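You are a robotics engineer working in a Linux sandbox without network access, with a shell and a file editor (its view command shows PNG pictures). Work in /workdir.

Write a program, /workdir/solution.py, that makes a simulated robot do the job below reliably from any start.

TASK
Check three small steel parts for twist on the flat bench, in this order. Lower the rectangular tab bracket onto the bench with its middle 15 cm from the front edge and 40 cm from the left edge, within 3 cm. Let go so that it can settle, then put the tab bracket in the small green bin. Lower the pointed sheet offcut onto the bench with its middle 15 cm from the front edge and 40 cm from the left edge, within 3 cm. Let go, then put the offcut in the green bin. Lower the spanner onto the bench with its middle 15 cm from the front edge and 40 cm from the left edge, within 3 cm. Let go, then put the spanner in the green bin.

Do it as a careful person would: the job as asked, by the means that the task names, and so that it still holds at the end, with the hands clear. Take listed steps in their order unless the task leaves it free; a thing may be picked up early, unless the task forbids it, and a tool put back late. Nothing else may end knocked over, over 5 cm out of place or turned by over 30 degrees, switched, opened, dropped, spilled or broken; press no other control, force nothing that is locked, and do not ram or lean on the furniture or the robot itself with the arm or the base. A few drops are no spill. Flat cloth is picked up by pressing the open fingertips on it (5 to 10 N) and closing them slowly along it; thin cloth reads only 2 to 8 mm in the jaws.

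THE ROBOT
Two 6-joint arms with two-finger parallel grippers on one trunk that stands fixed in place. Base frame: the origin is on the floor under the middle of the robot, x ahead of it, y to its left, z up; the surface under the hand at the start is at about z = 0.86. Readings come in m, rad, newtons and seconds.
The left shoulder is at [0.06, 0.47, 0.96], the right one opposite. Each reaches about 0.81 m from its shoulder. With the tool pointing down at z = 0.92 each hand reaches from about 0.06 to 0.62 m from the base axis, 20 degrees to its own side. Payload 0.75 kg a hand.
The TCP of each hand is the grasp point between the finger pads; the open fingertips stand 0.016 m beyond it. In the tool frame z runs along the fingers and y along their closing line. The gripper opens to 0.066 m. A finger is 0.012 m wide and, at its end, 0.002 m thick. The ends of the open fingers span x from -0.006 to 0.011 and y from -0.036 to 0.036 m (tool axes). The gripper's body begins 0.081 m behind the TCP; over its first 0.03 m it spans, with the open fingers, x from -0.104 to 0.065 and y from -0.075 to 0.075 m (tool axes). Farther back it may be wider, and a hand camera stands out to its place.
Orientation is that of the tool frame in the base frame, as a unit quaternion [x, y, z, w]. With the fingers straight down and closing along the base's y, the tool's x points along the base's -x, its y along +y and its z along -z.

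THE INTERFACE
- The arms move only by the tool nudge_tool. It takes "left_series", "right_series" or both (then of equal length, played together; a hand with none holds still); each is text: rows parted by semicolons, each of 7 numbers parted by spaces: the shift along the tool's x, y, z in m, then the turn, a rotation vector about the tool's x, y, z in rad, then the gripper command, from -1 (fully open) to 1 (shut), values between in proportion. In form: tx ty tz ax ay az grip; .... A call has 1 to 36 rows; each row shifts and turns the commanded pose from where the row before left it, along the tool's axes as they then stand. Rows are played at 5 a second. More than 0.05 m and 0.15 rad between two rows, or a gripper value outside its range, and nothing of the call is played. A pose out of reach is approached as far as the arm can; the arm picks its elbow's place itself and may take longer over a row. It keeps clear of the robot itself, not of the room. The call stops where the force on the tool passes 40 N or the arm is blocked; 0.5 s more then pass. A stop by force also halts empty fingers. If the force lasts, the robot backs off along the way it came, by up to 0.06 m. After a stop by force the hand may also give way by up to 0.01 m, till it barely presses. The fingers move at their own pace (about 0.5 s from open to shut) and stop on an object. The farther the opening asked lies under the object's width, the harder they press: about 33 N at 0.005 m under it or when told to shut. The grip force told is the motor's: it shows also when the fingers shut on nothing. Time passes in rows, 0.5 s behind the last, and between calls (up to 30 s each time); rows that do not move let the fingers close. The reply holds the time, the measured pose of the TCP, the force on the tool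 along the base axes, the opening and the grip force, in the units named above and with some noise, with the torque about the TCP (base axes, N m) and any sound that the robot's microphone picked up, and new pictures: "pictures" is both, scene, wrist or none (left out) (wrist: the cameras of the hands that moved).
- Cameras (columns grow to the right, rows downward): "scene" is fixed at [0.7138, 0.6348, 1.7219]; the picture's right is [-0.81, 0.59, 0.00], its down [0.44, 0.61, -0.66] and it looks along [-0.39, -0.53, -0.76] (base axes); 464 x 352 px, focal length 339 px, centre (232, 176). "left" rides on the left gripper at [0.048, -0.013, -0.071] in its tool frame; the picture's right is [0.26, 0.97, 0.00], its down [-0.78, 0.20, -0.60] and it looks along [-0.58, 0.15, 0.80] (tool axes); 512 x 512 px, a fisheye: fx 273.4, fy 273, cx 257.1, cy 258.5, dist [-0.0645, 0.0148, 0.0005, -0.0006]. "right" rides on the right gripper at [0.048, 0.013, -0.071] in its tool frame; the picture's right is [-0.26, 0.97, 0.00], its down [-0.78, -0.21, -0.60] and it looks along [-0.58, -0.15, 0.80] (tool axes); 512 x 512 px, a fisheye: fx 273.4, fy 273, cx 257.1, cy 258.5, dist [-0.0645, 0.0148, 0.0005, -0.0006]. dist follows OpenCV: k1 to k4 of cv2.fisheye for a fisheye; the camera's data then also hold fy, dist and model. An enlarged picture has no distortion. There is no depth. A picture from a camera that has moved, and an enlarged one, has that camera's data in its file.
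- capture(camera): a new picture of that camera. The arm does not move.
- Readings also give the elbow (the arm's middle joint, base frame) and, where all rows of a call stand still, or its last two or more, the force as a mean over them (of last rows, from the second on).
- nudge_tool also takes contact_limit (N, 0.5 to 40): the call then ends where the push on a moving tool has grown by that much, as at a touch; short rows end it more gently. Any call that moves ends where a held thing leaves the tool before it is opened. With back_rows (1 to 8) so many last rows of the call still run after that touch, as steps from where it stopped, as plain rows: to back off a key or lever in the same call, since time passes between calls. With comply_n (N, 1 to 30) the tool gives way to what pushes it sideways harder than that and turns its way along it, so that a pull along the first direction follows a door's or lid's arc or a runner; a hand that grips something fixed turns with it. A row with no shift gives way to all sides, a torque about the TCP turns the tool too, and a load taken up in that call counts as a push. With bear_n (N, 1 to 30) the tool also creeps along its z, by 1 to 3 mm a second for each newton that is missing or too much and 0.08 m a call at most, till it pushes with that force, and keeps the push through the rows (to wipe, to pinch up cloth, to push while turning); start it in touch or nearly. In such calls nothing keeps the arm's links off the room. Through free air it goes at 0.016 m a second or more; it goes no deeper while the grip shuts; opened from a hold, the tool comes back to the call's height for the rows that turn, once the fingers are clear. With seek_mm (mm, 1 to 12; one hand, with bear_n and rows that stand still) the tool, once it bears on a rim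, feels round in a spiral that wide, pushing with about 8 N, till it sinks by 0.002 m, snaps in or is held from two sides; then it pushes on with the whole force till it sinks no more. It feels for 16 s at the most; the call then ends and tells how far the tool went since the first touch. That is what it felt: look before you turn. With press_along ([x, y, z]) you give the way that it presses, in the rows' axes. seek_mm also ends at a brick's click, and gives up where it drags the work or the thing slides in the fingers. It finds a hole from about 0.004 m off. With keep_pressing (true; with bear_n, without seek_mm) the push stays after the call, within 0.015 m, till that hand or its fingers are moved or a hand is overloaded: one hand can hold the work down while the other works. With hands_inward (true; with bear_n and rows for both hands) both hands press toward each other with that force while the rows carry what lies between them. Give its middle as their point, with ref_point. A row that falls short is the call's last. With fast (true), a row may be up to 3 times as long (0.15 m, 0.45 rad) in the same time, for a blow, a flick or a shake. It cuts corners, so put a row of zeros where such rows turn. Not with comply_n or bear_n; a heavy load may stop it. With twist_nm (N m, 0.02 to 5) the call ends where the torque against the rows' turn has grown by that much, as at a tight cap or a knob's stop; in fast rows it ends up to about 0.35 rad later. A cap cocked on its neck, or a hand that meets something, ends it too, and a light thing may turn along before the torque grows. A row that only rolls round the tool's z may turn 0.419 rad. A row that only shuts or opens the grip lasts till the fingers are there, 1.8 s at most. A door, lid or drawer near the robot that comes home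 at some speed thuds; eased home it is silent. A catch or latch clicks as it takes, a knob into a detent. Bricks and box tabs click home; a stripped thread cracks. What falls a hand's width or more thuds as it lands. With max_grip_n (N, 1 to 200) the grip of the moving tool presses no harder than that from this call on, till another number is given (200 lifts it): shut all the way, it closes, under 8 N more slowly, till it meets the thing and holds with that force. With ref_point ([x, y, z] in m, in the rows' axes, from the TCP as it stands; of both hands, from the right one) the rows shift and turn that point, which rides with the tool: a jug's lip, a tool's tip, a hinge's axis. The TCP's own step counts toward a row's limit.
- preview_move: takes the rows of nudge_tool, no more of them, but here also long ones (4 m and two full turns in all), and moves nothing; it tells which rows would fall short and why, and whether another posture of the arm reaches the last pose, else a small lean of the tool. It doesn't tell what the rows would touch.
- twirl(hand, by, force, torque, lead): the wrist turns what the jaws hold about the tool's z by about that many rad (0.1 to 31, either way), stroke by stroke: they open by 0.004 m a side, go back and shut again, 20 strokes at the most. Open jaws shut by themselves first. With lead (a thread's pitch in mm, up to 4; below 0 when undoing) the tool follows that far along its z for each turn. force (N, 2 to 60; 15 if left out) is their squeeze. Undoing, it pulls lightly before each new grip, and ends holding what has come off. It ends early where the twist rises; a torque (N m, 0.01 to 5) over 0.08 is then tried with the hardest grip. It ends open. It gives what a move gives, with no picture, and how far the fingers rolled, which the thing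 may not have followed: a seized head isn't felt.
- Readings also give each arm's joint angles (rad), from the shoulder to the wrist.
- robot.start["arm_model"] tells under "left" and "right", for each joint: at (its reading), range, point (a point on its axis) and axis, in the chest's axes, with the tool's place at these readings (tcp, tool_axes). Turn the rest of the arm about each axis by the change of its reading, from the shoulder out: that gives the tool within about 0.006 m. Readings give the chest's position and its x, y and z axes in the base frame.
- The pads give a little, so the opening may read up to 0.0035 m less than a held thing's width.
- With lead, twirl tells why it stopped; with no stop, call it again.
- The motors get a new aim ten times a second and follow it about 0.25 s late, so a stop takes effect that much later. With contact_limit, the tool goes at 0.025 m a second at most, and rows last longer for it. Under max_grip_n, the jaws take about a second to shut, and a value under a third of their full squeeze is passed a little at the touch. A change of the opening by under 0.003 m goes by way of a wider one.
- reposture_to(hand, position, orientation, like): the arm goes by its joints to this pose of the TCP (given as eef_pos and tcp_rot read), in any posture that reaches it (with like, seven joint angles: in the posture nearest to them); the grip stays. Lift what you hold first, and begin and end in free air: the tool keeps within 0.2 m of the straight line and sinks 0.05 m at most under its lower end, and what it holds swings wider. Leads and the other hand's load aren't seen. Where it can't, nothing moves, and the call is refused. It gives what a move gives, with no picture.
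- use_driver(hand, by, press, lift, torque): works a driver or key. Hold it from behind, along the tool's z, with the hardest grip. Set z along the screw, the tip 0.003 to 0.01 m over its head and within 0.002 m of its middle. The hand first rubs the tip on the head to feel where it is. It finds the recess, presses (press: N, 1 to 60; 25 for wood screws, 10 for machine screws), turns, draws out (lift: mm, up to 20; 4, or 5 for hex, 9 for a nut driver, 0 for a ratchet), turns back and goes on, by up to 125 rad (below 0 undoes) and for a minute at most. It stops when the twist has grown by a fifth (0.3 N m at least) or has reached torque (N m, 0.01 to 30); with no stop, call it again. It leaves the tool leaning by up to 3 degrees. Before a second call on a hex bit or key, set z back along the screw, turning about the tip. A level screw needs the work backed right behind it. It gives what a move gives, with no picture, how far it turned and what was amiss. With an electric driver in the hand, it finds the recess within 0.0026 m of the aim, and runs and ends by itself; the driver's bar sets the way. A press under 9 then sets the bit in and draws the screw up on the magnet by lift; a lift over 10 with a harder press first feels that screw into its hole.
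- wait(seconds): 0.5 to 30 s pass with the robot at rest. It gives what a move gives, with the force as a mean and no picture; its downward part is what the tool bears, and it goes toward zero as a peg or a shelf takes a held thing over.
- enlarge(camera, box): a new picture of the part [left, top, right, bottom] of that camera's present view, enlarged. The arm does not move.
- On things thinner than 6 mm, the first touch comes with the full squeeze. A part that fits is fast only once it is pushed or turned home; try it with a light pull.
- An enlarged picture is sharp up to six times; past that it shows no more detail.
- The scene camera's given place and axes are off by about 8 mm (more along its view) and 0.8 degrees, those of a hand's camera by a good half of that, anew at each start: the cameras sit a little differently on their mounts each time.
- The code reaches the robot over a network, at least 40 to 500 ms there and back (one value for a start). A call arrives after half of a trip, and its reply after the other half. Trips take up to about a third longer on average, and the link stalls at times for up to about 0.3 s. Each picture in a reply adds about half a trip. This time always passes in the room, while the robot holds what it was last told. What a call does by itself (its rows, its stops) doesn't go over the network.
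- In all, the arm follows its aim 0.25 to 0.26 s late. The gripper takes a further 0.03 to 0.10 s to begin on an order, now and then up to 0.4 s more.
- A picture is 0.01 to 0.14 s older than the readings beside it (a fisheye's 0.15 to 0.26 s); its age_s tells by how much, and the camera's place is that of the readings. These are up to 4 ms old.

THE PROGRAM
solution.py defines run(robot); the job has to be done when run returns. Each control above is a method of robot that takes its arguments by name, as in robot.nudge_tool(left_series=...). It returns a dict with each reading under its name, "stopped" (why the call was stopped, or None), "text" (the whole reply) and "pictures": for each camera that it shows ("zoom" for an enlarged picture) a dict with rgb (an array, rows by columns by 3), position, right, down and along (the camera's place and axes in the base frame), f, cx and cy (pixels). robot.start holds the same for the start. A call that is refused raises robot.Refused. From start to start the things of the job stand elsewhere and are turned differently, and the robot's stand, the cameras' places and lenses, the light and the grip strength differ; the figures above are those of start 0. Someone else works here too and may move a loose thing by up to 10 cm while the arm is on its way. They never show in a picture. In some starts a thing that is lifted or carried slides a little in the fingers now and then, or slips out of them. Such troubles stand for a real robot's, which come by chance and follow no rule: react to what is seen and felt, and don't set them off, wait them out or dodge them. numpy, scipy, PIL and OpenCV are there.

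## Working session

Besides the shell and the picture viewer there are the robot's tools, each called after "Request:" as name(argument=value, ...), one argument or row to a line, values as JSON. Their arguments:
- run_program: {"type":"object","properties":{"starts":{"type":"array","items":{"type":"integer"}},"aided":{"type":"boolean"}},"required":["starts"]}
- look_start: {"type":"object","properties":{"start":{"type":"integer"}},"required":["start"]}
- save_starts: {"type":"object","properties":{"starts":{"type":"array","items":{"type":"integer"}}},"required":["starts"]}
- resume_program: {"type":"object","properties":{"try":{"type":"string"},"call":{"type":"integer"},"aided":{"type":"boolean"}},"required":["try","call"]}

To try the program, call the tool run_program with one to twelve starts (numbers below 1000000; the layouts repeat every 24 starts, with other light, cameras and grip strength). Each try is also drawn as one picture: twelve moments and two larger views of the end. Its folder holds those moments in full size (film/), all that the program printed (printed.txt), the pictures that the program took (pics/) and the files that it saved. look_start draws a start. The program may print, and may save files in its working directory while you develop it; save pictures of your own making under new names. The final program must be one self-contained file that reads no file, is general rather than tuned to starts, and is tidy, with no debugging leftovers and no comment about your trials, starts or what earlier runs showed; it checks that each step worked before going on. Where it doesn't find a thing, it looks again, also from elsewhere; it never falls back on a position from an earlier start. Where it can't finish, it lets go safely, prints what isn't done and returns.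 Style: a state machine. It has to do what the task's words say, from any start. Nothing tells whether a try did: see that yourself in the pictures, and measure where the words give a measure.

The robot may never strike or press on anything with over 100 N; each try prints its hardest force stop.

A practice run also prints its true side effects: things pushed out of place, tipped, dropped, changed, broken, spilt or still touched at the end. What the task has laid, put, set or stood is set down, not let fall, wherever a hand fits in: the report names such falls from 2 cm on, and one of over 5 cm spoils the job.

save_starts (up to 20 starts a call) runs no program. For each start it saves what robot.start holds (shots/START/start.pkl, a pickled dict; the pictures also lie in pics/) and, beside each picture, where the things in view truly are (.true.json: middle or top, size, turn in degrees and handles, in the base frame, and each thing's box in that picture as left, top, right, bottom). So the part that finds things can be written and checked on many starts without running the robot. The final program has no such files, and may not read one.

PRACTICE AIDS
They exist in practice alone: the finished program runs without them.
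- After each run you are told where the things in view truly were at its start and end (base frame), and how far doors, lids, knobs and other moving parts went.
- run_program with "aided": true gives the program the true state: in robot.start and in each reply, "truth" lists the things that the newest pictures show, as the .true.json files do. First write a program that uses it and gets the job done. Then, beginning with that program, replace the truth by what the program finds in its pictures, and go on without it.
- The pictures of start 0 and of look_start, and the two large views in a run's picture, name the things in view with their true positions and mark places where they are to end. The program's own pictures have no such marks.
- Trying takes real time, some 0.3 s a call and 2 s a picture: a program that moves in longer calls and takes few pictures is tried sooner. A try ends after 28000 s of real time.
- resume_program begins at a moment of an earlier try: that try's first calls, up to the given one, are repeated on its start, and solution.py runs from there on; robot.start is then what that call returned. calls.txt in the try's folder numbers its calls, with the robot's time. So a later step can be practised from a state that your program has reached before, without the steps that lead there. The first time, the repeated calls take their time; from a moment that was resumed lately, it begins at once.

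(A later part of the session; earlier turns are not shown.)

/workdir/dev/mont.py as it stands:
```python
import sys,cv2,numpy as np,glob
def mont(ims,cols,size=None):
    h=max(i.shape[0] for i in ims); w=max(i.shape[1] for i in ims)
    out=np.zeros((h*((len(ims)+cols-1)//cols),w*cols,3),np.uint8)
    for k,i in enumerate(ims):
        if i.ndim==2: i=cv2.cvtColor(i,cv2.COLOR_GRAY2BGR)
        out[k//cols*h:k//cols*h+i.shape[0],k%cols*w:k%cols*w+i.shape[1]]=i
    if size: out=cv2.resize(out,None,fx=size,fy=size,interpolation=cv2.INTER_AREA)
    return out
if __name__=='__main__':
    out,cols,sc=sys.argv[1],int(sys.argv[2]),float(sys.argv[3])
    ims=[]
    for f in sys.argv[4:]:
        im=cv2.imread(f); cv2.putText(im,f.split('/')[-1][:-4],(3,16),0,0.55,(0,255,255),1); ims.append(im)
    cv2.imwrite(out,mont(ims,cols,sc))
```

```bash
cd /workdir && cat src/c_find.py
```

```text
# ---------------------------------------------------------------- shapes

def line(start, end, step=0.003):
    """Points along an edge, each with the edge's direction."""
    start, way = np.array(start), np.subtract(end, start)
    count = max(2, round(np.linalg.norm(way) / step))
    return np.array([(*(start + way * (k + 1) / (count + 1)), *unit(way)) for k in range(count)])


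def lines(corners, z, step=0.003):
    return [line((*a, z), (*b, z), step) for a, b in zip(corners, corners[1:])]


def arc(x, y, radius, z, start, end, count):
    return np.array([(x + radius * math.cos(a), y + radius * math.sin(a), z, -math.sin(a), math.cos(a), 0)
                     for a in np.linspace(start, end, count)])


def rectangle(half_length, half_width):
    return [(sx * half_length, sy * half_width) for sx, sy in ((-1, -1), (1, -1), (1, 1), (-1, 1), (-1, -1))]


@dataclass
class Grip:
    point: tuple          # the middle of what the fingers take
    closing: float        # the direction in which they close
    width: float
    landing: float = 0.0  # the height of what the fingertips come down on
    cost: float = 0.0


@dataclass(eq=False)
class Shape:
    """A thing in one of the ways it can lie. Its frame is on the ground under its middle."""
    name: str
    level: float          # the height of most of its edges
    needs: float          # the least quality of a sighting that is believed
    edges: list           # groups of edge points that the search goes by
    details: list         # more such groups, for the fit
    blocks: list          # the room it takes: x from, x to, y from, y to, top
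    grips: list

    def __post_init__(self):
        self.points = np.vstack(self.edges + self.details)[:, :3]
        self.outline = np.vstack([self.points[::2], self.points[1::2] * (1, 1, 0)])
        self.footprint = np.array([(x, y, 0) for x0, x1, y0, y1, _ in self.blocks for x, y in itertools.product(
            *(np.linspace(a, b, 2 + int((b - a) / 0.009)) for a, b in ((x0, x1), (y0, y1))))])
        self.radius = np.linalg.norm(self.points[:, :2], axis=1).max()


BIN_TOP, BIN_FLOOR = 0.06, 0.005
BIN_OUTSIDE, BIN_INSIDE = np.array([0.095, 0.070]), np.array([0.083, 0.058])
BIN = Shape(
    "bin", BIN_TOP, 0.75,
    [np.vstack(pair) for pair in zip(*(lines(rectangle(*half), BIN_TOP, 0.01) for half in (BIN_OUTSIDE, BIN_INSIDE)))],
    [],
    [(-0.095, -0.083, -0.07, 0.07, BIN_TOP), (0.083, 0.095, -0.07, 0.07, BIN_TOP),
     (-0.095, 0.095, -0.07, -0.058, BIN_TOP), (-0.095, 0.095, 0.058, 0.07, BIN_TOP)],
    [])
BRACKET = Shape(
    "bracket", 0.003, 0.7,
    lines([(0.031, 0.016), (-0.035, 0.016), (-0.035, -0.016), (0.031, -0.016)], 0.003)
    + [arc(-0.019, 0, 0.0045, 0.003, 0, 5.5, 8)],
    [np.vstack([line((x, -0.012, 0.022), (x, 0.012, 0.022)) for x in (0.032, 0.035)])],
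    [(-0.035, 0.035, -0.016, 0.016, 0.003), (0.032, 0.035, -0.016, 0.016, 0.022)],
    [Grip((0.0335, 0, 0.012), 0, 0.003, 0.003), Grip((0.006, 0, 0.002), math.pi / 2, 0.032, cost=0.3)])
OFFCUT = Shape(
    "offcut", 0.002, 0.75,
    lines([(-0.0345, -0.0125), (0.0375, -0.0155), (0.0225, 0.0155), (-0.0345, -0.0112)], 0.002),
    [],
    [(-0.0375, 0.0, -0.015, 0.005, 0.002), (0.0, 0.0375, -0.0155, 0.0155, 0.002),
     (-0.038, -0.036, -0.0135, -0.0075, 0.012)],
    [Grip((-0.037, -0.0105, 0.007), 0, 0.002, 0.002), Grip((0.0, -0.005, 0.001), math.radians(101), 0.018, cost=0.8)])
SHANK = np.array([(-0.062, 0.0066), (-0.030, 0.0067), (0.0, 0.0070), (0.040, 0.0081), (0.056, 0.0098)])
SPANNER = Shape(
    "spanner", 0.005, 0.48,
    [np.vstack(lines(SHANK * (1, side), 0.004, 0.005)) for side in (1, -1)]
    + [arc(-0.0765, 0, 0.0103, 0.007, 0.9, math.tau - 0.9, 12),
       np.vstack([arc(0.0743, 0.0013, 0.015, 0.005, *span, 6) for span in ((1.0, 2.3), (-2.2, -0.7))])],
    [arc(-0.0765, 0, 0.0068, 0.008, 0, 5.7, 10),
     np.vstack([line((0.071, 0.0072, 0.005), (0.083, 0.0102, 0.005)),
                line((0.073, -0.0059, 0.005), (0.087, -0.0021, 0.005))])],
    [(-0.087, -0.066, -0.0105, 0.0105, 0.009), (-0.066, 0.06, -0.008, 0.008, 0.006),
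     (0.06, 0.087, -0.015, 0.016, 0.007)],
    [Grip((x, 0, 0.003), math.pi / 2, 0.014, cost=cost) for x, cost in ((0.004, 0.0), (-0.011, 0.4), (0.019, 0.4))])
SHAPES = {"bracket": [BRACKET], "offcut": [OFFCUT], "spanner": [SPANNER], "bin": [BIN]}
PARTS = ("bracket", "offcut", "spanner")


# ---------------------------------------------------------------- finding things

DIRECTIONS = 16
# How freely a fit may turn about and shift along x, y and z.
ON_BENCH = np.array([1e-4, 1e-4, 0.2, 0.01, 0.01, 1e-5])
ROUGHLY_ON_BENCH = np.array([0.003, 0.003, 0.2, 0.01, 0.01, 0.001])
IN_FINGERS = np.array([0.003, 0.03, 0.005, 0.003, 0.0005, 0.0005])


@dataclass
class Sighting:
    shape: Shape
    frame: np.ndarray
    quality: float        # the share of the visible edges that were found
    seen: float           # the share of the edges that were in view

    @property
    def place(self):
        return self.frame[:2, 3]


def edge_maps(views, grid):
    """For each direction, how clearly an edge runs that way near each second cell of the grid."""
    total, weights = np.zeros((DIRECTIONS, *grid.shape), np.float32), np.zeros(grid.shape, np.float32)
    for view in views:
        pixels, grain = view.pixels(grid.points), view.grain(grid.points)
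        weight = cv2.erode((view.sees(pixels) & (grain < 0.0025)).astype(np.uint8), np.ones((3, 3))) / (1e3 * grain)
        picture = blur(view.sample(view.smooth, pixels), 0.6)
        along_x, along_y = (cv2.Sobel(picture, cv2.CV_32F, k, 1 - k) / 8 for k in (0, 1))
        energy = (along_x ** 2 + along_y ** 2).mean(2) + 1e-9
        cosine, sine = (along_y ** 2 - along_x ** 2).mean(2) / energy, -2 * (along_x * along_y).mean(2) / energy
        strength = (np.clip((np.sqrt(energy) - 0.04) / 0.1, 0, 1) * weight).astype(np.float32)
        for k, angle in enumerate(np.arange(DIRECTIONS) * math.tau / DIRECTIONS):
            total[k] += strength * np.maximum(cosine * math.cos(angle) + sine * math.sin(angle), 0) ** 3
        weights += weight
    maps = np.where(weights > 0, total / (weights + 1e-9), 0.3)
    return [cv2.dilate(layer, np.ones((3, 3)))[::2, ::2].copy() for layer in maps]


def candidates(views, shape, low, high, count):
    """The poses between low and high where the shape's outline fits the pictures best."""
    rim = math.ceil(shape.radius / 0.002) + 1
    grid = Grid(np.subtract(low, 0.002 * rim), np.add(high, 0.002 * rim), 0.001, BENCH_Z + shape.level)
    maps = edge_maps(views, grid)
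    rows, columns = np.subtract(maps[0].shape, 2 * rim)
    best, best_yaw = np.zeros((2, rows, columns), np.float32)
    for yaw in np.arange(0, math.tau, 0.0024 / shape.radius):
        scores = []
        for edge in shape.edges:
            cells = rim + np.rint(carry(flat_pose(0, 0, yaw), edge[:, :3])[:, :2] / 0.002).astype(int)
            ways = np.rint((np.arctan2(edge[:, 4], edge[:, 3]) + yaw) * DIRECTIONS / math.pi).astype(int) % DIRECTIONS
            scores.append(sum(maps[k][i:i + rows, j:j + columns] for k, (i, j) in zip(ways, cells)) / len(edge))
        score = 0.65 * np.mean(scores, 0) + 0.35 * np.min(scores, 0)
        best_yaw[score > best] = yaw
        np.maximum(best, score, out=best)
    peaks = np.argwhere((best == cv2.dilate(best, np.ones((5, 5)))) & (best > 0.25))
    peaks = peaks[np.argsort(-best[tuple(peaks.T)])[:count]]
    return [flat_pose(*(low + 0.002 * peak), best_yaw[tuple(peak)]) for peak in peaks]


def nearest_edges(view, frame, model, reach):
    """For each model point: the nearest picture edge across it, its normal, and whether it is in view and found."""
    pixels = view.pixels(carry(frame, model[:, :3]))
    along = unit(view.pixels(carry(frame, model[:, :3] + 0.001 * model[:, 3:])) - pixels)
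    normal = along[:, ::-1] * (-1, 1)
    offsets = np.arange(-2 * math.ceil(reach) - 3, 2 * math.ceil(reach) + 4) / 2
    across = pixels[:, None] + offsets[:, None] * normal[:, None]
    strips = [view.sample(view.smooth, across + shift * along[:, None]) for shift in (-1.5, 0, 1.5)]
    profile = np.mean(strips, 0)
    slope = np.sqrt(((profile[:, 2:] - profile[:, :-2]) ** 2).mean(2))
    skewed = np.sqrt(((strips[2] - strips[0]) ** 2).mean(2))[:, 2:-2] / 3
    before, here, after = slope[:, :-2], slope[:, 1:-1], slope[:, 2:]
    peak = (here >= before) & (here > after) & (here > 0.07) & (skewed < 0.35 * here) & view.sees(across[:, 2:-2])
    merit = peak * np.sqrt(np.minimum(here, 0.8))
    merit = merit * np.exp(-0.8 * (offsets[2:-2] / reach) ** 2)
    pick = np.arange(len(model)), merit.argmax(1)
    offset = offsets[2:-2][pick[1]] + (before - after)[pick] / np.minimum((before - 2 * here + after)[pick], -1e-6) / 4
    visible = view.sees(pixels[None])[0]
    return pixels + offset[:, None] * normal, normal, visible, visible & (merit[pick] > 0)


def fit(view, shape, start, freedom=ON_BENCH, axes=None):
    """Moves the shape from start onto the picture's edges, along and about its own axes or the given ones."""
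    groups, axes = shape.edges + shape.details, start if axes is None else axes
    model, change = np.vstack(groups), np.zeros(6)
    pixel = np.linalg.norm(start[:3, 3] - view.camera[:3, 3]) / view.lens["f"]

    def placed(values):
        return axes @ nudged(np.eye(4), values * freedom) @ inverse(axes) @ start

    def gaps(values):
        return ((view.pixels(carry(placed(values), model[:, :3])) - targets) * normal).sum(1)

    def misfit(values):
        scaled = 3 * gaps(values)[found] / reach
        return np.r_[np.sign(scaled) * np.sqrt(np.log1p(scaled ** 2)) * reach / 3, values]

    for reach in np.maximum(np.array((0.004, 0.0025, 0.0015, 0.001)) / pixel, 2):
        targets, normal, visible, found = nearest_edges(view, placed(change), model, reach)
        change = least_squares(misfit, change, max_nfev=8).x
    hits = found & (np.abs(gaps(change)) < max(0.9, 0.0007 / pixel))
    ends = np.cumsum([len(group) for group in groups])[:-1]
    shares = [hit.sum() / shown.sum() for hit, shown in zip(np.split(hits, ends), np.split(visible, ends))
              if shown.mean() > 0.4]
    return Sighting(shape, placed(change), sum(shares) / max(len(shares), 1), len(shares) / len(groups))


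def inside(bin_frame, points):
    return np.all(np.abs(carry(inverse(bin_frame), points)[..., :2]) < BIN_INSIDE + 0.003, axis=-1)


def green_share(view, points):
    pixels = view.pixels(points.reshape(1, -1, 3))
    rgb = view.sample(view.rgb, pixels)[view.sees(pixels)]
    return np.count_nonzero(rgb[:, 1] > 1.15 * rgb[:, ::2].mean(1)) / (len(rgb) + 2)


def green_as_bin(view, frame):
    """Checks that the picture is green where the bin would be, and that the green ends at its sides."""
    eye = carry(inverse(frame), view.camera[:3, 3])
    for side in lines(rectangle(*BIN_OUTSIDE + 0.008), BIN_TOP, 0.008):
        facing_camera = np.cross(eye - side[0, :3], side[0, 3:])[2] > 0
        if green_share(view, carry(frame, side[:, :3] * (1, 1, not facing_camera))) > 0.35:
            return False
    return green_share(view, carry(frame, Grid(-BIN_OUTSIDE, BIN_OUTSIDE, 0.01, BIN_TOP).points)) > 0.45


def search(views, name, low, high, bin_frame=None):
    """The best sighting of the named thing with its middle between low and high, or None."""
    best, best_merit = None, 0.0
    for shape in SHAPES[name]:
        for frame in candidates(views, shape, np.array(low), np.array(high), 6):
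            near = [view for view in views if view.grain(frame[:3, 3]) < 0.0022]
            if shape is BIN:
                fits = [fit(view, BIN, frame, ROUGHLY_ON_BENCH) for view in near if green_as_bin(view, frame)]
            else:
                floor = BIN_FLOOR if bin_frame is not None and inside(bin_frame, frame[:3, 3]) else 0.0
                fits = [fit(view, shape, raised(frame, floor)) for view in near]
            fits = sorted((one for one in fits if one.seen > 0.6), key=lambda one: -one.quality * one.seen ** 0.3)
            if fits and fits[0].quality >= shape.needs:
                merit = fits[0].quality * fits[0].seen ** 0.3 - shape.needs / 2 + 0.1 * sum(f.quality for f in fits[1:3])
                if merit > best_merit:
                    best, best_merit = fits[0], merit
    return best


def find_corner(views):
    """The bench's front left corner, with x toward the back, or None."""
    grid = Grid((0.1, -0.15), (0.7, 0.9), 0.002)
    steps, count = np.zeros((2, *grid.shape), np.float32), np.zeros(grid.shape, np.float32)
    for view in views:
        pixels = view.pixels(grid.points)
        shown = cv2.erode((view.sees(pixels) & (view.grain(grid.points) < 0.004)).astype(np.uint8), np.ones((5, 5)))
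        level = blur(np.log(view.sample(view.grey, pixels) + 10), 1.0)
        steps += shown * np.clip(np.gradient(level), -0.12, 0.12)
        count += shown
    steps /= count + 0.5

    def strongest(step, frames, along):
        cells = (carry(np.array(frames), along)[..., :2] - grid.low) / grid.step
        scores = View.sample(step, cells[..., ::-1]).mean(1)
        return frames[scores.argmax()], scores.max()

    front, front_score = strongest(
        steps[0], [flat_pose(x, 0.25, yaw) for x in np.arange(0.15, 0.5, 0.002) for yaw in np.arange(-0.1, 0.1, 0.005)],
        np.linspace((0, -0.25, 0), (0, 0.25, 0), 50))
    corner, left_score = strongest(-steps[1], [front @ flat_pose(0, y, 0, 0) for y in np.arange(0.15, 0.6, 0.002)],
                                   np.linspace((0.01, 0, 0), (0.19, 0, 0), 30))
    return corner if min(front_score, left_score) > 0.025 else None
```

```bash
cd /workdir && cat src/d_hand.py src/e_plan.py
```

```text
# ---------------------------------------------------------------- the hand

# How far a joint's command must turn back before friction lets the joint follow.
DEAD_BAND = np.array([0.003, 0.028, 0.008, 0.002, 0.003, 0.003])
BAND_BELOW = np.array([0.0015, 0.024, 0.004, 0.001, 0.0015, 0.0015])
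TOUCH = 3.0            # newtons


class Stopped(Exception):
    """The robot ended a move early."""


class Hand:
    """One arm with its gripper and camera. Poses given and returned are true ones, not readings."""

    def __init__(self, robot, side):
        self.robot, self.side, self.reply = robot, side, robot.start
        self.chain = Chain(robot.start, side)
        self.errors, self.calibrated = np.zeros(12), False
        self.opening = FULL_OPENING
        self.slack = BAND_BELOW.copy()
        self.aim = self.angles

    def readings(self, reply):
        rotation = Rotation.from_quat(reply[self.side + "_tcp_rot"]).as_matrix()
        angles = np.array(reply[self.side + "_joint angles"])[self.chain.moving]
        return angles, pose(rotation, reply[self.side + "_eef_pos"])

    def true_pose(self, angles, read, errors):
        return self.chain.forward(angles + errors[:6])[0] @ inverse(self.chain.forward(angles)[0]) @ read

    @property
    def angles(self):
        return self.readings(self.reply)[0]

    @property
    def tool(self):
        return self.true_pose(*self.readings(self.reply), self.errors)

    @property
    def tips(self):
        return carry(self.tool, (0, 0, TIP))

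    @property
    def width(self):
        return self.reply[self.side + "_gripper_width"]

    def between(self, start, end, step):
        """Poses along the straight line to end, with the wrist kept off its stops."""
        start, end = (np.r_[np.hstack(self.chain.split(p)), p[:3, 3]] for p in (start, end))
        way = end - start
        count = math.ceil(max(np.linalg.norm(way[4:]) / step, np.linalg.norm(way[:4]) / (3.3 * step), 1))
        return [pose(turn(s[:3]) @ turn(s[3] * UP) @ DOWNWARD, s[4:]) for s in np.linspace(start, end, count + 1)[1:]]

    def play(self, aims, picture=False, **options):
        """Commands these joint angles, one row each."""
        grip = np.clip(1 - 2 * self.opening / FULL_OPENING, -1, 1)
        aims = aims + aims[-1:] * (2 if picture else 0)
        poses = [self.chain.forward(aim)[0] for aim in [self.aim] + aims]
        rows = []
        for row in (inverse(a) @ b for a, b in zip(poses, poses[1:])):
            parts = math.ceil(max(np.linalg.norm(row[:3, 3]) / 0.048, np.linalg.norm(turn_vector(row)) / 0.145, 1))
            rows += [" ".join(f"{v:.6f}" for v in (*row[:3, 3] / parts, *turn_vector(row) / parts, grip))] * parts
        for first in range(0, len(rows), 36):
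            shown = "wrist" if picture and first + 36 >= len(rows) else "none"
            self.reply = self.robot.nudge_tool(**{self.side + "_series": "; ".join(rows[first:first + 36])},
                                               pictures=shown, **options)
            if self.reply["stopped"]:
                self.aim, self.slack = self.angles, BAND_BELOW.copy()
                raise Stopped(self.reply["stopped"])
        self.aim = aims[-1]

    def move(self, target, step=0.03, picture=False):
        """Goes from where the tool truly is to target, leading each joint by its dead band."""
        start = angles = self.chain.solve(self.tool, self.angles + self.errors[:6])
        lead, aims, before = np.zeros(6), [], self.angles
        for waypoint in self.chain.within_reach(np.array(self.between(self.tool, target, step)))[0]:
            following = self.chain.solve(waypoint, angles)
            change, angles = following - angles, following
            lead = np.where(change > 0.001, DEAD_BAND - self.slack, np.where(change < -0.001, -self.slack, lead))
            aims.append(self.aim + angles - start + lead)
        taken_up = aims[-1] - self.aim
        self.play(aims, picture)
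        self.slack = np.clip(self.slack + taken_up - (self.angles - before), 0, DEAD_BAND)

    def lower(self, target, longest=0.02):
        """Steers down to the height of target in ever shorter steps, unless it is borne up on the way."""
        held_up = 0.0
        for _ in range(20):
            height = self.tips[2] - carry(target, (0, 0, TIP))[2]
            if height < 0.002 or held_up > 0.009:
                break
            step, before = min(height, max(0.005, min(longest, 0.5 * height))), self.tips[2]
            self.move(raised(target, height - step), step=0.008)
            progress = before - self.tips[2]
            held_up = held_up + step - progress if progress < 0.35 * step else 0.0

    def touch(self, depth):
        """Sinks straight down with a light push, by about depth at most; returns True once it is borne up."""
        lowest, resting = self.tips[2] - depth, 0
        for _ in range(15):
            height, angles = self.tips[2], self.angles
            self.play([self.aim] * 5, bear_n=TOUCH, press_along=[float(-v) for v in self.tool[2, :3]])
            self.aim = self.aim + self.angles - angles
            resting = resting + 1 if height - self.tips[2] < 0.0005 else 0
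            if resting == 2 or self.tips[2] < lowest:
                break
        return resting == 2

    def set_fingers(self, opening, picture=False):
        self.opening = min(opening, FULL_OPENING)
        self.play([self.aim] * 3, picture)

    def look(self):
        if self.side not in (self.reply.get("pictures") or ()):
            self.play([self.aim], picture=True)
        return View(self, self.reply)


# ---------------------------------------------------------------- planning

ROLL_LIMIT = 2.7
LEANS = np.radians([0, 7, -7, 13, -13, 18, -18, 22, -22, 26, -26])
RELEASE_GAP = 0.007
BODY = np.vstack([edge[:, :3] for corners, z in (
    (rectangle(0.023, 0.075), -0.072), (rectangle(0.034, 0.075), -0.094),
    (np.add(rectangle(0.011, 0.026), (0.054, 0)), -0.067), (np.add(rectangle(0.024, 0.026), (-0.084, 0)), -0.09))
    for edge in lines(corners, z, 0.014)] + [[(x, y, -0.072) for x, y in rectangle(0.023, 0.075)]])


def gripper_points(opening):
    """Points on the outside of the fingers and of the gripper's body, in the tool frame."""
    fingers = [np.linspace(a, b, 6, endpoint=False) for side in (1, -1)
               for corners in [finger_corners(opening, side)] for a, b in zip(corners, corners[1:])]
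    return np.vstack([np.reshape(fingers, (-1, 3)), BODY])


def gaps_beside(block, points):
    """Each point's level distance to the block; below 0 it is over or in it."""
    (x0, x1, y0, y1, _), x, y = block, points[..., 0], points[..., 1]
    return np.maximum(np.maximum(x0 - x, x - x1), np.maximum(y0 - y, y - y1))


def gaps_to(things, points):
    """Each point's distance to the nearest of the things; below 0 it is inside one."""
    gaps = np.full(points.shape[:-1], 1.0)
    for thing in things:
        local = carry(inverse(thing.frame), points)
        for block in thing.shape.blocks:
            gaps = np.minimum(gaps, np.maximum(gaps_beside(block, local), local[..., 2] - block[4]))
    return gaps


def crowding(gap, wanted):
    return (np.maximum(wanted - gap, 0) / wanted) ** 2


@dataclass
class Hold:
    grip: Grip
    tool: np.ndarray      # the tool's pose in the part's frame
    opening: float        # of the fingers, on the way to the part
    cost: float


@dataclass
class Plan:
    hand: Hand
    hold: Hold
    goal: np.ndarray      # the part's pose once it is set down
    cost: float
    purpose: str = ""


def holds_of(shape):
    for grip, half_turn, lean in itertools.product(shape.grips, (0, math.pi), LEANS):
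        rotation = turn((grip.closing - math.pi / 2 + half_turn) * UP) @ DOWNWARD @ turn((0, lean, 0))
        depth = (grip.point[2] - grip.landing - 0.0065 * abs(math.sin(lean))) / math.cos(lean)
        tool = pose(rotation, grip.point) @ pose(position=(-0.0015, 0, depth - TIP))
        yield Hold(grip, tool, grip.width + 0.02, grip.cost + 2 * lean ** 2)


def strain(hand, tools, free_lean):
    """The cost of these tool poses to the arm; endless if the wrist can't roll so far or the tool must lean on."""
    roll, extra = np.abs(hand.chain.roll(tools)), hand.chain.within_reach(tools)[1]
    return np.where((roll > ROLL_LIMIT) | (extra > free_lean), np.inf, 0.3 * (roll / ROLL_LIMIT) ** 4 + 20 * extra ** 2)


def ways_to_pick(hand, part, others, corner):
    """The holds in which the hand can take the part where it lies, with what each costs."""
    ways = []
    for hold in holds_of(part.shape):
        tool = part.frame @ hold.tool
        effort, options = hold.cost + strain(hand, tool[None], 0.02)[0], []
        for gap, narrowness in ((0.022, 0.0), (0.015, 0.08), (0.010, 0.2), (0.006, 0.5)) if effort < np.inf else ():
            points = carry(tool, gripper_points(hold.grip.width + gap))
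            cost = effort + narrowness + crowding(gaps_to(others, points).min(), 0.006)
            if not hold.grip.landing:
                cost += min(0.3 * crowding(carry(inverse(corner), points[points[:, 2] < BENCH_Z + 0.012])[:, 0].min(
                    initial=1), 0.004), 1.0)
            options.append(Hold(hold.grip, hold.tool, hold.grip.width + gap, cost))
        ways += sorted(options, key=lambda option: option.cost)[:1]
    return ways


def best_plan(hand, shape, holds, goals, goal_costs, bin_seen, others):
    """The cheapest pairing of a hold with a goal pose, or None."""
    best = None
    for hold in sorted(holds, key=lambda one: one.cost):
        tools = goals @ hold.tool
        costs = hold.cost + goal_costs + strain(hand, tools, 0.17)
        keep = np.flatnonzero(costs < (best.cost if best else np.inf))
        if not len(keep):
            continue
        gripper, part = gripper_points(hold.grip.width + RELEASE_GAP), carry(inverse(hold.tool), shape.outline)
        tools, costs = tools[keep], costs[keep]
        down = hand.chain.within_reach(tools)[0]
        dip = goals[keep, 2, 3] - carry(down, part)[..., 2].min(1)
        down[:, 2, 3] += dip
        costs += 60 * dip + np.minimum(crowding(gaps_to(others, carry(down, gripper)).min(1), 0.006), 0.8)
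        wall_gap = gaps_to([bin_seen], carry(down, gripper)).min(1)
        for height in (0.02, 0.04):
            above = hand.chain.within_reach(raised(down, height))[0]
            wall_gap = np.minimum(wall_gap, gaps_to([bin_seen], carry(above, gripper)).min(1))
        costs += 2 * crowding(wall_gap, 0.009)
        if best is None or costs.min() < best.cost:
            best = Plan(hand, hold, goals[keep[costs.argmin()]], costs.min())
    return best


def stacking(lower, upper, frames):
    """The cost of laying one shape on or right beside another, at these frames in the other's; tall spots cost most."""
    points = carry(frames, upper.footprint)
    return sum(np.clip((0.008 - gaps_beside(block, points).min(1)) / 0.008, 0, 1) * 55 * block[4]
               for block in lower.blocks)


def bench_goals(shape, frames, costs, things):
    """Goal poses on the bench at these places, in all directions, and what they cost."""
    turns = np.array([flat_pose(0, 0, yaw, 0) for yaw in np.radians(np.arange(0, 360, 15))])
    goals = (np.array(frames)[:, None] @ turns).reshape(-1, 4, 4)
    gaps = gaps_to(things, carry(goals, shape.footprint)).min(1)
    return goals, np.repeat(costs, len(turns)) + 1.5 * crowding(gaps, 0.025) + 10 * (gaps < 0.003)


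def bin_goals(shape, bin_frame, earlier, later):
    """Goal poses on the bin's floor, and what they cost beside the things that go in earlier and later."""
    long, goals, costs = shape.radius > BIN_INSIDE[1], [], []
    for yaw in np.radians(np.arange(0, 360, 1 if long else 15)):
        points = carry(flat_pose(0, 0, yaw), shape.outline)[:, :2]
        middle, room = (points.max(0) + points.min(0)) / 2, BIN_INSIDE - np.ptp(points, axis=0) / 2
        for shift in [(0, 0)] if long else itertools.product(np.linspace(-0.8, 0.8, 7), np.linspace(-0.75, 0.75, 5)):
            gap = (room * (1 - np.abs(shift))).min()
            if gap > 0.002:
                goals.append(bin_frame @ flat_pose(*(room * shift - middle), yaw, BIN_FLOOR))
                costs.append(-400 * gap if long else 2 * crowding(gap, 0.012))
    goals, piling = np.array(goals), np.zeros(len(goals))
    for thing in earlier:
        piling += stacking(thing.shape, shape, inverse(thing.frame) @ goals)
    for thing in later:
        piling += stacking(shape, thing.shape, np.linalg.inv(goals) @ thing.frame)
    return goals, np.subtract(costs, min(costs)) + piling - piling.min()
```

```bash
cd /workdir && cat src/f_job.py; cat dev/tail.py; cat dev/build.sh
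```

```text
# ---------------------------------------------------------------- the job

# Where each hand looks at the bench from: x, y, z, spin and lean in degrees.
SURVEYS = {
    "left": ((0.38, 0.50, 1.06, 0, 0), (0.40, 0.42, 1.02, 50, 0), (0.40, 0.32, 1.06, 0, 0), (0.42, 0.34, 1.00, -55, 0),
             (0.40, 0.26, 1.02, -110, 0), (0.40, 0.14, 1.02, -60, 10), (0.38, 0.04, 1.04, -35, 25)),
    "right": ((0.35, -0.30, 1.06, 0, 0), (0.38, -0.25, 1.03, 55, 0), (0.38, -0.15, 1.03, 110, 0),
              (0.37, -0.06, 1.04, 60, 15), (0.36, 0.00, 1.04, 10, 25), (0.36, 0.06, 1.02, 60, 30))}
AREAS = {"left": ((0.2, -0.25), (0.66, 0.66)), "right": ((0.2, -0.45), (0.66, 0.25))}
PARKING = {"left": (0.30, 0.47, 1.12), "right": (0.30, -0.47, 1.12)}
HOVER = 0.085          # the fingertips' height on their way, clear of the bin
NEARBY = 0.125         # how far around its last place a thing is looked for
LAST_BIT = 0.011       # the height from which the hand feels its way down
GOOD_PLAN = 2.0
MOST_PICKS, MOST_STATES = 12, 400


def moved(before, after):
    """How far the outline has moved between two sightings."""
    if before.shape is not after.shape:
        return np.inf
    return np.linalg.norm(carry(before.frame, before.shape.outline) - carry(after.frame, after.shape.outline),
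                          axis=1).max()


class Job:
    """The state machine. Each state does one step, checks it and returns the next state."""

    def __init__(self, robot):
        self.robot = robot
        self.hands = {side: Hand(robot, side) for side in ("left", "right")}
        self.hand = self.hands["left"]
        self.corner = self.bin = self.plan = None
        self.on_bench = {}            # name: sighting
        self.in_bin = {}              # name: sighting in the bin's frame
        self.checked = []
        self.waiting, self.name, self.picks = list(PARTS), None, 0
        self.held = None              # the part's pose in the tool frame, while it is in the fingers

    def run(self):
        state = self.start
        for _ in range(MOST_STATES):
            try:
                state = state()
            except (Stopped, self.robot.Refused) as trouble:
                print(f"a move was cut short: {trouble}")
                state = self.recover
            if state is None:
                break
        self.finish()

    # ---- what is known

    @property
    def part(self):
        return self.on_bench[self.name]

    @property
    def spot(self):
        return self.corner @ flat_pose(SPOT_FROM_FRONT, -SPOT_FROM_LEFT, 0, 0)

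    def others(self):
        binned = [replace(one, frame=self.bin.frame @ one.frame) for one in self.in_bin.values()]
        return binned + [one for name, one in self.on_bench.items() if name != self.name]

    def note(self, name, sighting):
        if name == "bin":
            yaw = yaw_of(sighting.frame)
            if self.bin and abs(wrap(yaw - yaw_of(self.bin.frame))) > math.pi / 2:
                yaw += math.pi
            self.bin = replace(sighting, frame=flat_pose(*sighting.place, yaw))
        else:
            self.on_bench[name] = sighting

    def see(self, name, views, low, high):
        sighting = search(views, name, low, high, self.bin.frame if self.bin else None)
        if sighting:
            self.note(name, sighting)
        return sighting

    def see_near(self, name, views, place, distance=NEARBY):
        return self.see(name, views, place - distance, place + distance)

    # ---- looking

    def look(self):
        """A view past whatever the hand holds."""
        view = self.hand.look()
        if self.held is not None:
            view.leave_out(carry(view.tool @ self.held, self.part.shape.outline))
        return view

    def rise(self, picture=False):
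        height = self.hand.tool[2, 3] - TIP - BENCH_Z
        if height < HOVER - 0.012:
            self.hand.move(raised(self.hand.tool, HOVER - height), step=0.015, picture=picture)

    def park(self):
        self.rise()
        self.hand.move(self.hand.chain.outward_pose(PARKING[self.hand.side], 0, 0))

    def use(self, hand):
        if hand is not self.hand:
            self.park()
            self.hand = hand

    def survey(self):
        """Looks over the hand's side of the bench, and calibrates the hand if that isn't done."""
        hand, views = self.hand, []
        self.rise()
        for shift in (0.0, -0.025, 0.025):
            for *position, spin, lean in SURVEYS[hand.side]:
                hand.move(hand.chain.outward_pose(np.add(position, shift), *np.radians((spin, lean))), picture=True)
                views.append(hand.look())
            hand.calibrated = hand.calibrated or calibrate(hand, views) > 150
            if hand.calibrated:
                break
        return views

    def look_around(self, name, place, distance=0.16):
        """Looks for a thing from above this place, from one side after the other."""
        hand, views = self.hand, []
        out = np.r_[place, 0] - hand.chain.shoulder * (1, 1, 0)
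        position = hand.chain.shoulder * (1, 1, 0) + unit(out) * np.clip(np.linalg.norm(out), 0.25, 0.58)
        self.rise()
        for roll, height in ((0, 0.16), (1.2, 0.13), (-1.2, 0.13)):
            spin = math.atan2(out[1], out[0]) + roll
            hand.move(hand.chain.outward_pose(position + (BENCH_Z + height) * UP, spin, 0), picture=True)
            views.append(self.look())
            sighting = self.see_near(name, views, place, distance)
            if sighting:
                return sighting
        return None

    def look_everywhere(self, name):
        for hand in sorted(self.hands.values(), key=lambda one: one is not self.hand):
            self.use(hand)
            sighting = self.see(name, self.survey(), *AREAS[hand.side])
            if sighting:
                return sighting
        return None

    # ---- planning

    def room_to_keep(self):
        """Where the parts that are still waiting would best lie in the bin."""
        kept = []
        for shape in (SHAPES[name][0] for name in reversed(self.waiting)):
            goals, costs = bin_goals(shape, self.bin.frame, self.others(), kept)
            for hand in self.hands.values():
                plan = best_plan(hand, shape, list(holds_of(shape)), goals, costs, self.bin, [])
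                if plan and plan.cost < GOOD_PLAN:
                    kept.append(Sighting(shape, plan.goal, 1, 1))
                    break
        return kept

    def plan_check(self, hand, holds):
        shifts = [(0, 0)] + [(0.012 * math.cos(a), 0.012 * math.sin(a)) for a in np.arange(8) * math.pi / 4]
        goals, costs = bench_goals(self.part.shape, [self.spot @ flat_pose(*shift, 0, 0) for shift in shifts],
                                   40 * np.linalg.norm(shifts, axis=1), self.others() + [self.bin])
        costs += 0.05 * np.abs(wrap(np.arctan2(goals[:, 1, 0], goals[:, 0, 0]) - yaw_of(self.part.frame)))
        return best_plan(hand, self.part.shape, holds, goals, costs, self.bin, self.others())

    def plan_bin(self, hand, holds):
        goals, costs = bin_goals(self.part.shape, self.bin.frame, self.others(), self.room_to_keep())
        return best_plan(hand, self.part.shape, holds, goals, costs, self.bin, self.others())

    def plan_relay(self, hand, holds):
        """A place on the bench from which the other hand can take the part."""
        shape, things = self.part.shape, self.others() + [self.bin]
        other = next(one for one in self.hands.values() if one is not hand)
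        front = carry(self.corner, (0, -self.corner[1, 3], 0))[0]
        places = [flat_pose(front + x, y, 0) for x in np.arange(0.03, 0.14, 0.02) for y in np.arange(-0.14, 0.17, 0.02)]
        goals, costs = bench_goals(shape, places, np.zeros(len(places)), things)
        costs += 0.3 * crowding(carry(inverse(self.corner), carry(goals, shape.outline))[..., 0].min(1), 0.02)
        costs += 0.3 * crowding(goals[:, 0, 3] - front, 0.07)
        costs += np.min([2 * hold.cost + strain(other, pose(position=0.02 * UP) @ goals @ hold.tool, 0.02)
                         for hold in holds_of(shape)], 0)
        return best_plan(hand, shape, holds, goals, costs, self.bin, self.others())

    def make_plan(self, hand, holds):
        """Takes the part to where it is due if this hand can, else toward the other hand."""
        purpose = "bin" if self.name in self.checked else "check"
        plan = (self.plan_bin if purpose == "bin" else self.plan_check)(hand, holds)
        if plan is None or (purpose == "bin" and plan.cost > GOOD_PLAN):
            relay = self.plan_relay(hand, holds)
            if relay and (plan is None or relay.cost + GOOD_PLAN / 2 < plan.cost):
                return replace(relay, purpose="relay", cost=relay.cost + GOOD_PLAN)
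        return plan and replace(plan, purpose=purpose)

    # ---- the states

    def start(self):
        self.name = None
        views = []
        for _ in range(2):
            views += self.survey()
            self.corner = find_corner(views)
            if self.corner is not None:
                break
        if self.corner is None or not self.hand.calibrated:
            print("the bench could not be made out")
            return None
        if not (self.see("bin", views, *AREAS["left"]) or self.look_everywhere("bin")):
            print("the green bin was not found")
            return None
        for name in PARTS:
            self.see(name, views, *AREAS["left"])
        return self.next_part

    def next_part(self):
        if not self.waiting:
            return None
        self.name, self.picks = self.waiting.pop(0), 0
        return self.choose if self.name in self.on_bench else self.find

    def find(self):
        last = self.on_bench.pop(self.name, None)
        if (last and self.look_around(self.name, last.place)) or self.look_everywhere(self.name):
            return self.judge
        print(f"the {self.name} was not found")
        return self.next_part

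    def find_bin(self):
        if self.look_around("bin", self.bin.place) or self.look_everywhere("bin"):
            return self.judge
        print("the green bin was not found again")
        return None

    def judge(self):
        """Decides what is left to do with the part where it was just seen."""
        if self.name in self.checked and inside(self.bin.frame, self.part.frame[:3, 3]):
            sighting = self.on_bench.pop(self.name)
            self.in_bin[self.name] = replace(sighting, frame=inverse(self.bin.frame) @ sighting.frame)
            print(f"the {self.name} is in the bin")
            return self.next_part
        return self.choose

    def choose(self):
        self.picks += 1
        plans = [self.make_plan(hand, holds) for hand in self.hands.values()
                 for holds in [ways_to_pick(hand, self.part, self.others() + [self.bin], self.corner)] if holds]
        self.plan = min(filter(None, plans), key=lambda plan: plan.cost, default=None)
        if self.plan is None or self.picks > MOST_PICKS:
            print(f"the {self.name} could not be taken where it is due")
            return self.next_part
        if self.plan.hand is not self.hand:
            self.use(self.plan.hand)
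            views = [] if self.hand.calibrated else self.survey()
            if views and self.see_near("bin", views, self.bin.place):
                self.see_near(self.name, views, self.part.place)
                return self.choose
        return self.approach

    def approach(self):
        hand, hold, expected = self.hand, self.plan.hold, self.part
        self.rise()
        hand.opening = hold.opening
        hand.move(raised(expected.frame @ hold.tool, HOVER), picture=True)
        if not self.see_near(self.name, [hand.look()], expected.place):
            if not self.look_around(self.name, expected.place):
                return self.find
            if moved(expected, self.part) > 0.012:
                return self.judge
            hand.move(raised(self.part.frame @ hold.tool, HOVER))
        return self.judge if moved(expected, self.part) > 0.012 else self.grasp

    def still_there(self):
        """Checks from close by that the part hasn't been moved, and refines its place."""
        sighting = fit(self.hand.look(), self.part.shape, self.part.frame)
        if sighting.quality < 0.8 * sighting.shape.needs or moved(self.part, sighting) > 0.007:
            return False
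        self.note(self.name, sighting)
        return True

    def grasp(self):
        hand, hold = self.hand, self.plan.hold
        hand.move(raised(self.part.frame @ hold.tool, 0.035), step=0.015, picture=True)
        if not self.still_there():
            return self.approach_again
        hand.lower(raised(self.part.frame @ hold.tool, LAST_BIT))
        if not (self.still_there() and hand.touch(0.02) and self.still_there()):
            return self.approach_again
        off = carry(inverse(hand.tool) @ self.part.frame, hold.grip.point) - carry(inverse(hold.tool), hold.grip.point)
        print("   off", (off * 1e3).round(1))
        if np.any(np.abs(off) > (0.004, (hold.opening - hold.grip.width) / 2, 0.009)):
            return self.approach_again
        self.held = inverse(hold.tool)
        hand.set_fingers(0)
        if not hold.grip.width - 0.005 < hand.width < hold.grip.width + 0.006:
            return self.let_go
        return self.lift

    def approach_again(self):
        self.rise()
        return self.choose

    def hanging(self, tool, height):
        """The tool's pose, moved up or down until the held part's lowest point is at this height over the bench."""
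        for _ in range(3):
            leaning = self.hand.chain.within_reach(tool[None])[0][0]
            tool = raised(tool, BENCH_Z + height - carry(leaning @ self.held, self.part.shape.outline)[:, 2].min())
        return tool

    def over_goal(self, height):
        """The tool's pose with the held part at this height over its goal."""
        goal, tool = self.plan.goal, self.plan.goal @ self.plan.hold.tool
        part = tool @ self.held
        tool = goal @ inverse(flat_pose(*part[:2, 3], yaw_of(part))) @ tool
        return self.hanging(tool, goal[2, 3] - BENCH_Z + height)

    def check_hold(self):
        """Measures how the part sits in the fingers; returns False if it is no longer there."""
        view, shape = self.hand.look(), self.part.shape
        fingertips = view.tool @ pose(position=(0, 0, TIP))
        sighting = fit(view, shape, view.tool @ self.held, IN_FINGERS, fingertips)
        seen = sighting.quality > 0.8 * shape.needs
        if seen:
            self.held = inverse(view.tool) @ sighting.frame
        tips = pose(position=(0, 0, TIP))
        print("   in hand", round(sighting.quality, 2), round(sighting.seen, 2), self.hand.width,
              (difference(inverse(fingertips) @ sighting.frame @ self.plan.hold.tool @ tips, np.eye(4)) * [57, 57, 57, 1e3, 1e3, 1e3]).round(1))
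        return seen or self.hand.width > 0.0007

    def carrying_height(self):
        way = np.linspace(self.hand.tips[:2], self.plan.goal[:2, 3], 10)
        return BIN_TOP + 0.02 if np.linalg.norm(way - self.bin.place, axis=1).min() < 0.21 else 0.04

    def lift(self):
        self.hand.move(self.hanging(self.hand.tool, self.carrying_height()), step=0.012, picture=True)
        return self.carry_over if self.check_hold() else self.let_go

    def carry_over(self):
        self.hand.move(self.hanging(self.over_goal(0), self.carrying_height()), step=0.02, picture=True)
        if not self.check_hold():
            return self.let_go
        return self.aim_at_bin if self.plan.purpose == "bin" else self.set_down

    def see_bin_again(self):
        view = self.look()
        sighting = fit(view, BIN, self.bin.frame, ROUGHLY_ON_BENCH)
        if sighting.quality > BIN.needs and sighting.seen > 0.4 and green_as_bin(view, sighting.frame):
            self.note("bin", sighting)
            return sighting
        return self.see_near("bin", [view], self.bin.place) or self.look_around("bin", self.bin.place)

    def aim_at_bin(self):
        hand, before = self.hand, self.bin
        if not self.see_bin_again():
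            return self.put_back
        if moved(before, self.bin) > 0.012:
            plan = self.make_plan(hand, [self.plan.hold])
            if plan is None or plan.cost > GOOD_PLAN:
                return self.put_back
            self.plan = plan
            return self.lift
        self.plan.goal = self.bin.frame @ inverse(before.frame) @ self.plan.goal
        entry = self.over_goal(BIN_TOP - BIN_FLOOR + 0.008)
        hand.lower(entry)
        for _ in range(3):
            miss = hand.tips - carry(entry, (0, 0, TIP))
            if np.linalg.norm(miss[:2]) < 0.0018:
                break
            hand.move(raised(entry, miss[2] - 0.0015))
        return self.set_down

    def put_back(self):
        """Takes the part back to where it lay, to begin anew."""
        self.plan = replace(self.plan, goal=self.part.frame, purpose="back")
        return self.lift

    def set_down(self):
        hand, plan = self.hand, self.plan
        hand.lower(self.over_goal(LAST_BIT), longest=0.012)
        touched = hand.touch(0.03)
        held = self.check_hold()
        print("   set down", touched, (difference(hand.tool @ self.held, plan.goal) * [57, 57, 57, 1e3, 1e3, 1e3]).round(1))
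        if not held:
            return self.let_go
        underside = carry(hand.tool @ self.held, self.part.shape.footprint)[:, 2] - BENCH_Z
        if plan.purpose != "back" and (not touched or underside.min() > 0.025 or underside.max() > 0.045):
            return self.put_back
        hand.set_fingers(plan.hold.grip.width + (RELEASE_GAP if plan.purpose == "bin" else 0.012))
        self.held = None
        self.note(self.name, replace(self.part, frame=plan.goal))
        self.rise(picture=True)
        return self.verify

    def verify(self):
        place, purpose = self.plan.goal[:2, 3], self.plan.purpose
        seen = self.see_near(self.name, [self.look()], place, 0.04) or self.look_around(self.name, place, 0.04)
        if not seen and purpose != "bin":
            return self.find
        if purpose == "back":
            return self.find_bin
        if purpose == "check":
            off = np.linalg.norm(self.part.place - self.spot[:2, 3])
            if off < 0.75 * SPOT_TOLERANCE:
                self.robot.wait(seconds=1.5)
                self.checked.append(self.name)
                print(f"the {self.name} lies {1000 * off:.0f} mm from the check spot")
        return self.judge

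    def let_go(self):
        """Opens the fingers after a failed grasp or a slip."""
        self.note(self.name, replace(self.part, frame=flat_pose(*(self.hand.tool @ self.held)[:2, 3], 0)))
        self.held = None
        self.hand.set_fingers(self.plan.hold.opening)
        return self.find

    def recover(self):
        if self.name is None:
            return self.start
        if self.held is None:
            return self.find
        if not self.check_hold():
            return self.let_go
        self.picks += 1
        return self.lift if self.picks <= MOST_PICKS else self.put_back

    def finish(self):
        self.park()
        for name in PARTS:
            if name not in self.checked:
                print(f"not done: the {name} was not laid on the check spot")
            if name not in self.in_bin:
                print(f"not done: the {name} is not in the bin")


def run(robot):
    Job(robot).run()


import pickle as _pickle, traceback as _tb, time as _time, builtins as _bi
np.set_printoptions(precision=4, suppress=True, linewidth=170)
_out=[]
def print(*a): _out.append(' '.join(str(x) for x in a))
class _Logger:
    def __init__(s, robot):
        s.robot=robot; s.Refused=robot.Refused; s.log=[]; s.start=s.note('start',{},robot.start)
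    def note(s,name,kw,r):
        c=dict(r); c['pictures']={k:dict(p,rgb=cv2.imencode('.png',p['rgb'])[1]) for k,p in (r.get('pictures') or {}).items()}
        s.log.append((name,kw,c)); s.last=r
        return r
    def __getattr__(s,name):
        f=getattr(s.robot,name)
        return lambda **kw: s.note(name,kw,f(**kw))
_K=np.array([57.3]*3+[1e3]*3); _ev=[]
def _at(job): return len(job.robot.log)-1
def _trace(name):
    f=getattr(Job,name)
    def g(job,*a,**k):
        t=_time.process_time(); n=_at(job)
        print('[%d] %s %s %s'%(n,name,job.name,job.hand.side[0]))
        r=f(job,*a,**k)
        if name=='choose' and job.plan:
            p=job.plan; print('    plan',p.hand.side,p.purpose,'cost %.2f'%p.cost,'grip',p.hold.grip.point,'lean %.0f'%np.degrees(np.arccos(-p.hold.tool[2,2])),'open %.3f'%p.hold.opening,'goal',p.goal[:2,3].round(3),'%.0f'%np.degrees(yaw_of(p.goal)),'cpu %.1f'%(_time.process_time()-t))
        return r
    g.__name__=name; setattr(Job,name,g)
for _n in 'start find choose approach grasp approach_again lift carry_over let_go put_back find_bin aim_at_bin set_down verify recover look_around look_everywhere'.split():
    if hasattr(Job,_n): _trace(_n)
_search,_fit,_lower,_cal=search,fit,Hand.lower,calibrate
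_depth=[0]; _L=[None]
def search(views,name,*a):
    _depth[0]+=1; r=_search(views,name,*a); _depth[0]-=1
    print('    search',name,len(views),r and '%s %.0f q%.2f s%.2f %s'%(r.place.round(4),np.degrees(yaw_of(r.frame)),r.quality,r.seen,SHAPES[name].index(r.shape)))
    _ev.append(('search',len(_L[0].log)-1,views[-1].hand.side,name,r and (SHAPES[name].index(r.shape),r.frame,r.quality),views[-1].hand.errors)); return r
def fit(view,shape,start,*a,**k):
    r=_fit(view,shape,start,*a,**k)
    if not _depth[0]:
        if len(a)<2: print('    fit',shape.name,'q%.2f s%.2f'%(r.quality,r.seen),(difference(r.frame,start)*_K).round(1))
        _ev.append(('fit',len(_L[0].log)-1,view.hand.side,shape.name,(SHAPES[shape.name].index(shape),r.frame,r.quality),view.hand.errors))
    return r
def _lw(h,target,*a,**k):
    n=len(_L[0].log); r=_lower(h,target,*a,**k); print('    lower',r,len(_L[0].log)-n,'calls',(difference(h.tool,target)*_K).round(1),'F',h.reply[h.side+'_contact_force']); return r
Hand.lower=_lw
_touch=Hand.touch
def _tc(h,*a,**k):
    b=h.tool; n=len(_L[0].log); r=_touch(h,*a,**k); print('    touch',r,len(_L[0].log)-n,'calls',(difference(h.tool,b)*_K).round(1),'tip %.1f'%(1e3*(carry(h.tool,(0,0,TIP))[2]-BENCH_Z)),'F',h.reply[h.side+'_contact_force']); return r
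Hand.touch=_tc
def calibrate(h,V):
    r=_cal(h,V); print('    cal',r,(h.errors*np.r_[[57.3]*9,[1e3]*3]).round(1)); return r
_run=run
def run(robot):
    L=_L[0]=_Logger(robot); _out.clear(); _ev.clear()
    try: _run(L)
    except Exception: print(_tb.format_exc()[-1200:]); _bi.print(_out[-1])
    finally:
        _pickle.dump(L.log,open('log.pkl','wb')); _pickle.dump(_ev,open('ev.pkl','wb')); open('trace.txt','w').write('\n'.join(_out)+'\n')
        _T=' '.join(_out); _bi.print('; '.join(o[:60] for o in _out if not o.startswith((' ','[')) and 'is in the bin' not in o and 'check spot' not in o[-10:] or o.startswith('not'))[-300:], {k:_T.count('] '+k) for k in 'grasp approach_again let_go put_back recover find look_around'.split() if '] '+k in _T})
#!/bin/bash
cd /workdir; cat src/*.py > /tmp/sol.py; [ "$1" != final ] && cat dev/tail.py >> /tmp/sol.py; [ -n "$2" ] && cat $2 >> /tmp/sol.py; python -m py_compile /tmp/sol.py && cp /tmp/sol.py solution.py
```

```bash
cd /workdir && ls runs | tail -30; cat dev/lib.py; cat dev/calls.py; sed -n 1,200p runs/*014*4/trace.txt 2>/dev/null | head -5; ls runs/$(ls runs | tail -1)
```

```text
007_start6
007_start7
007_start8
007_start9
008_start12
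008_start13
008_start14
009_start1
009_start5
010_start1
011_start1
012_start1
013_start0
013_start12
013_start2
013_start3
013_start4
013_start5
014_start0
014_start10
014_start11
014_start13
014_start14
014_start15
014_start17
014_start4
014_start6
014_start7
014_start8
014_start9
import sys,pickle,glob,time,types,os,math
import numpy as np, cv2
sys.path.insert(0,'/workdir/dev')
from mont import mont
np.set_printoptions(precision=4, suppress=True, linewidth=170)
def core():
    m=types.ModuleType('core'); sys.modules['core']=m
    src=''.join(open(f).read() for f in sorted(glob.glob('/workdir/src/*.py')))
    open('/tmp/core.py','w').write(src)
    exec(compile(src,'/tmp/core.py','exec'),m.__dict__); return m
S=core()
def load(run):
    L=pickle.load(open('/workdir/runs/%s/log.pkl'%run,'rb'))
    for name,kw,r in L:
        for p in r.get('pictures',{}).values(): p['rgb']=cv2.imdecode(p['rgb'],1)
    return L
def truths(L):
    T={}
    for _,_,r in L:
        for t in r.get('truth') or []:
            for k in ('bracket','offcut','spanner','green bin','bench'):
                if k in t['name'] and 'goal' not in t['name']: T[k.split()[-1]]=t
    return T
def views(L,side):
    class R: start=L[0][2]
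    h=S.Hand(R,side)
    return h,[S.View(h,r) for _,_,r in L if side in r.get('pictures',{})]
def bgr(v): return np.ascontiguousarray(v.lens['rgb'][...,::-1])
def save(ims,cols,size=None): cv2.imwrite('/workdir/view/a.png',mont(ims,cols,size))
def calibrated(run,side,L=None):
    L=L or load(run); h,V=views(L,side); e,pl=pickle.load(open('/workdir/runs/%s/cal.pkl'%run,'rb'))[side]
    h.errors=e
    for v,p in zip(V,pl): v.play=p
    for v in V: v.update()
    return h,V,truths(L)
def dots(im,px,k=1,off=(0,0),col=(0,0,255),r=1.2):
    for q in np.reshape(px,(-1,2)): cv2.circle(im,tuple(int(round(((x-o+.5)*k-.5)*16)) for x,o in zip(q,off)),int(r*16),col,-1,cv2.LINE_AA,4)
    return im
def overlay(v,sh,frame,im=None,k=1,off=(0,0),r=1.0):
    im=bgr(v) if im is None else im
    return dots(im,v.pixels(S.carry(frame,sh.points)),k,off,r=r)
def crop(v,sh,frame,size=400,mark=True):
    px=v.pixels(S.carry(frame,sh.points)); c=(px.max(0)+px.min(0))/2; h=np.ptp(px,axis=0).max()*.62+6; k=size/(2*h); o=c-h
    M=np.array([[k,0,-(o[0]-.5)*k-.5],[0,k,-(o[1]-.5)*k-.5]]); im=cv2.warpAffine(bgr(v),M,(size,size),flags=cv2.INTER_CUBIC)
    return dots(im,px,k,o,r=1.1) if mark else im
from lib import *
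L=pickle.load(open('/workdir/runs/%s/log.pkl'%sys.argv[1],'rb')); side=sys.argv[4] if len(sys.argv)>4 else 'left'
for k in range(int(sys.argv[2]),min(len(L),int(sys.argv[3])+1)):
    n,kw,r=L[k]; rows=np.array([[float(x) for x in w.split()] for w in kw.get(side+'_series','0 0 0 0 0 0 0').split(';')])
    print(k,'t%.0f'%r['time'],len(rows),'sum',(rows[:,:3].sum(0)*1e3).round(0),'g%.2f'%rows[-1,6],np.array(r[side+'_eef_pos']),'F',np.round(r[side+'_contact_force']),'w',r[side+'_gripper_width'],r[side+'_grip_force'],'P' if r['pictures'] else '',(r['stopped'] or '')[:70])
[0] start None l
    cal 1161 [-0.   0.  -0.1  1.7 -0.9 -3.1 -0.2 -0.2 -0.1 -2.6 -1.9 -9.8]
    search bin 7 [ 0.3943 -0.0017] 61 q0.98 s1.00 0
    search bracket 7 [0.3058 0.2356] -90 q0.93 s0.80 0
    search offcut 7 None
calls.txt
ev.pkl
film
film.png
log.pkl
pics
printed.txt
solution.py
trace.txt
```

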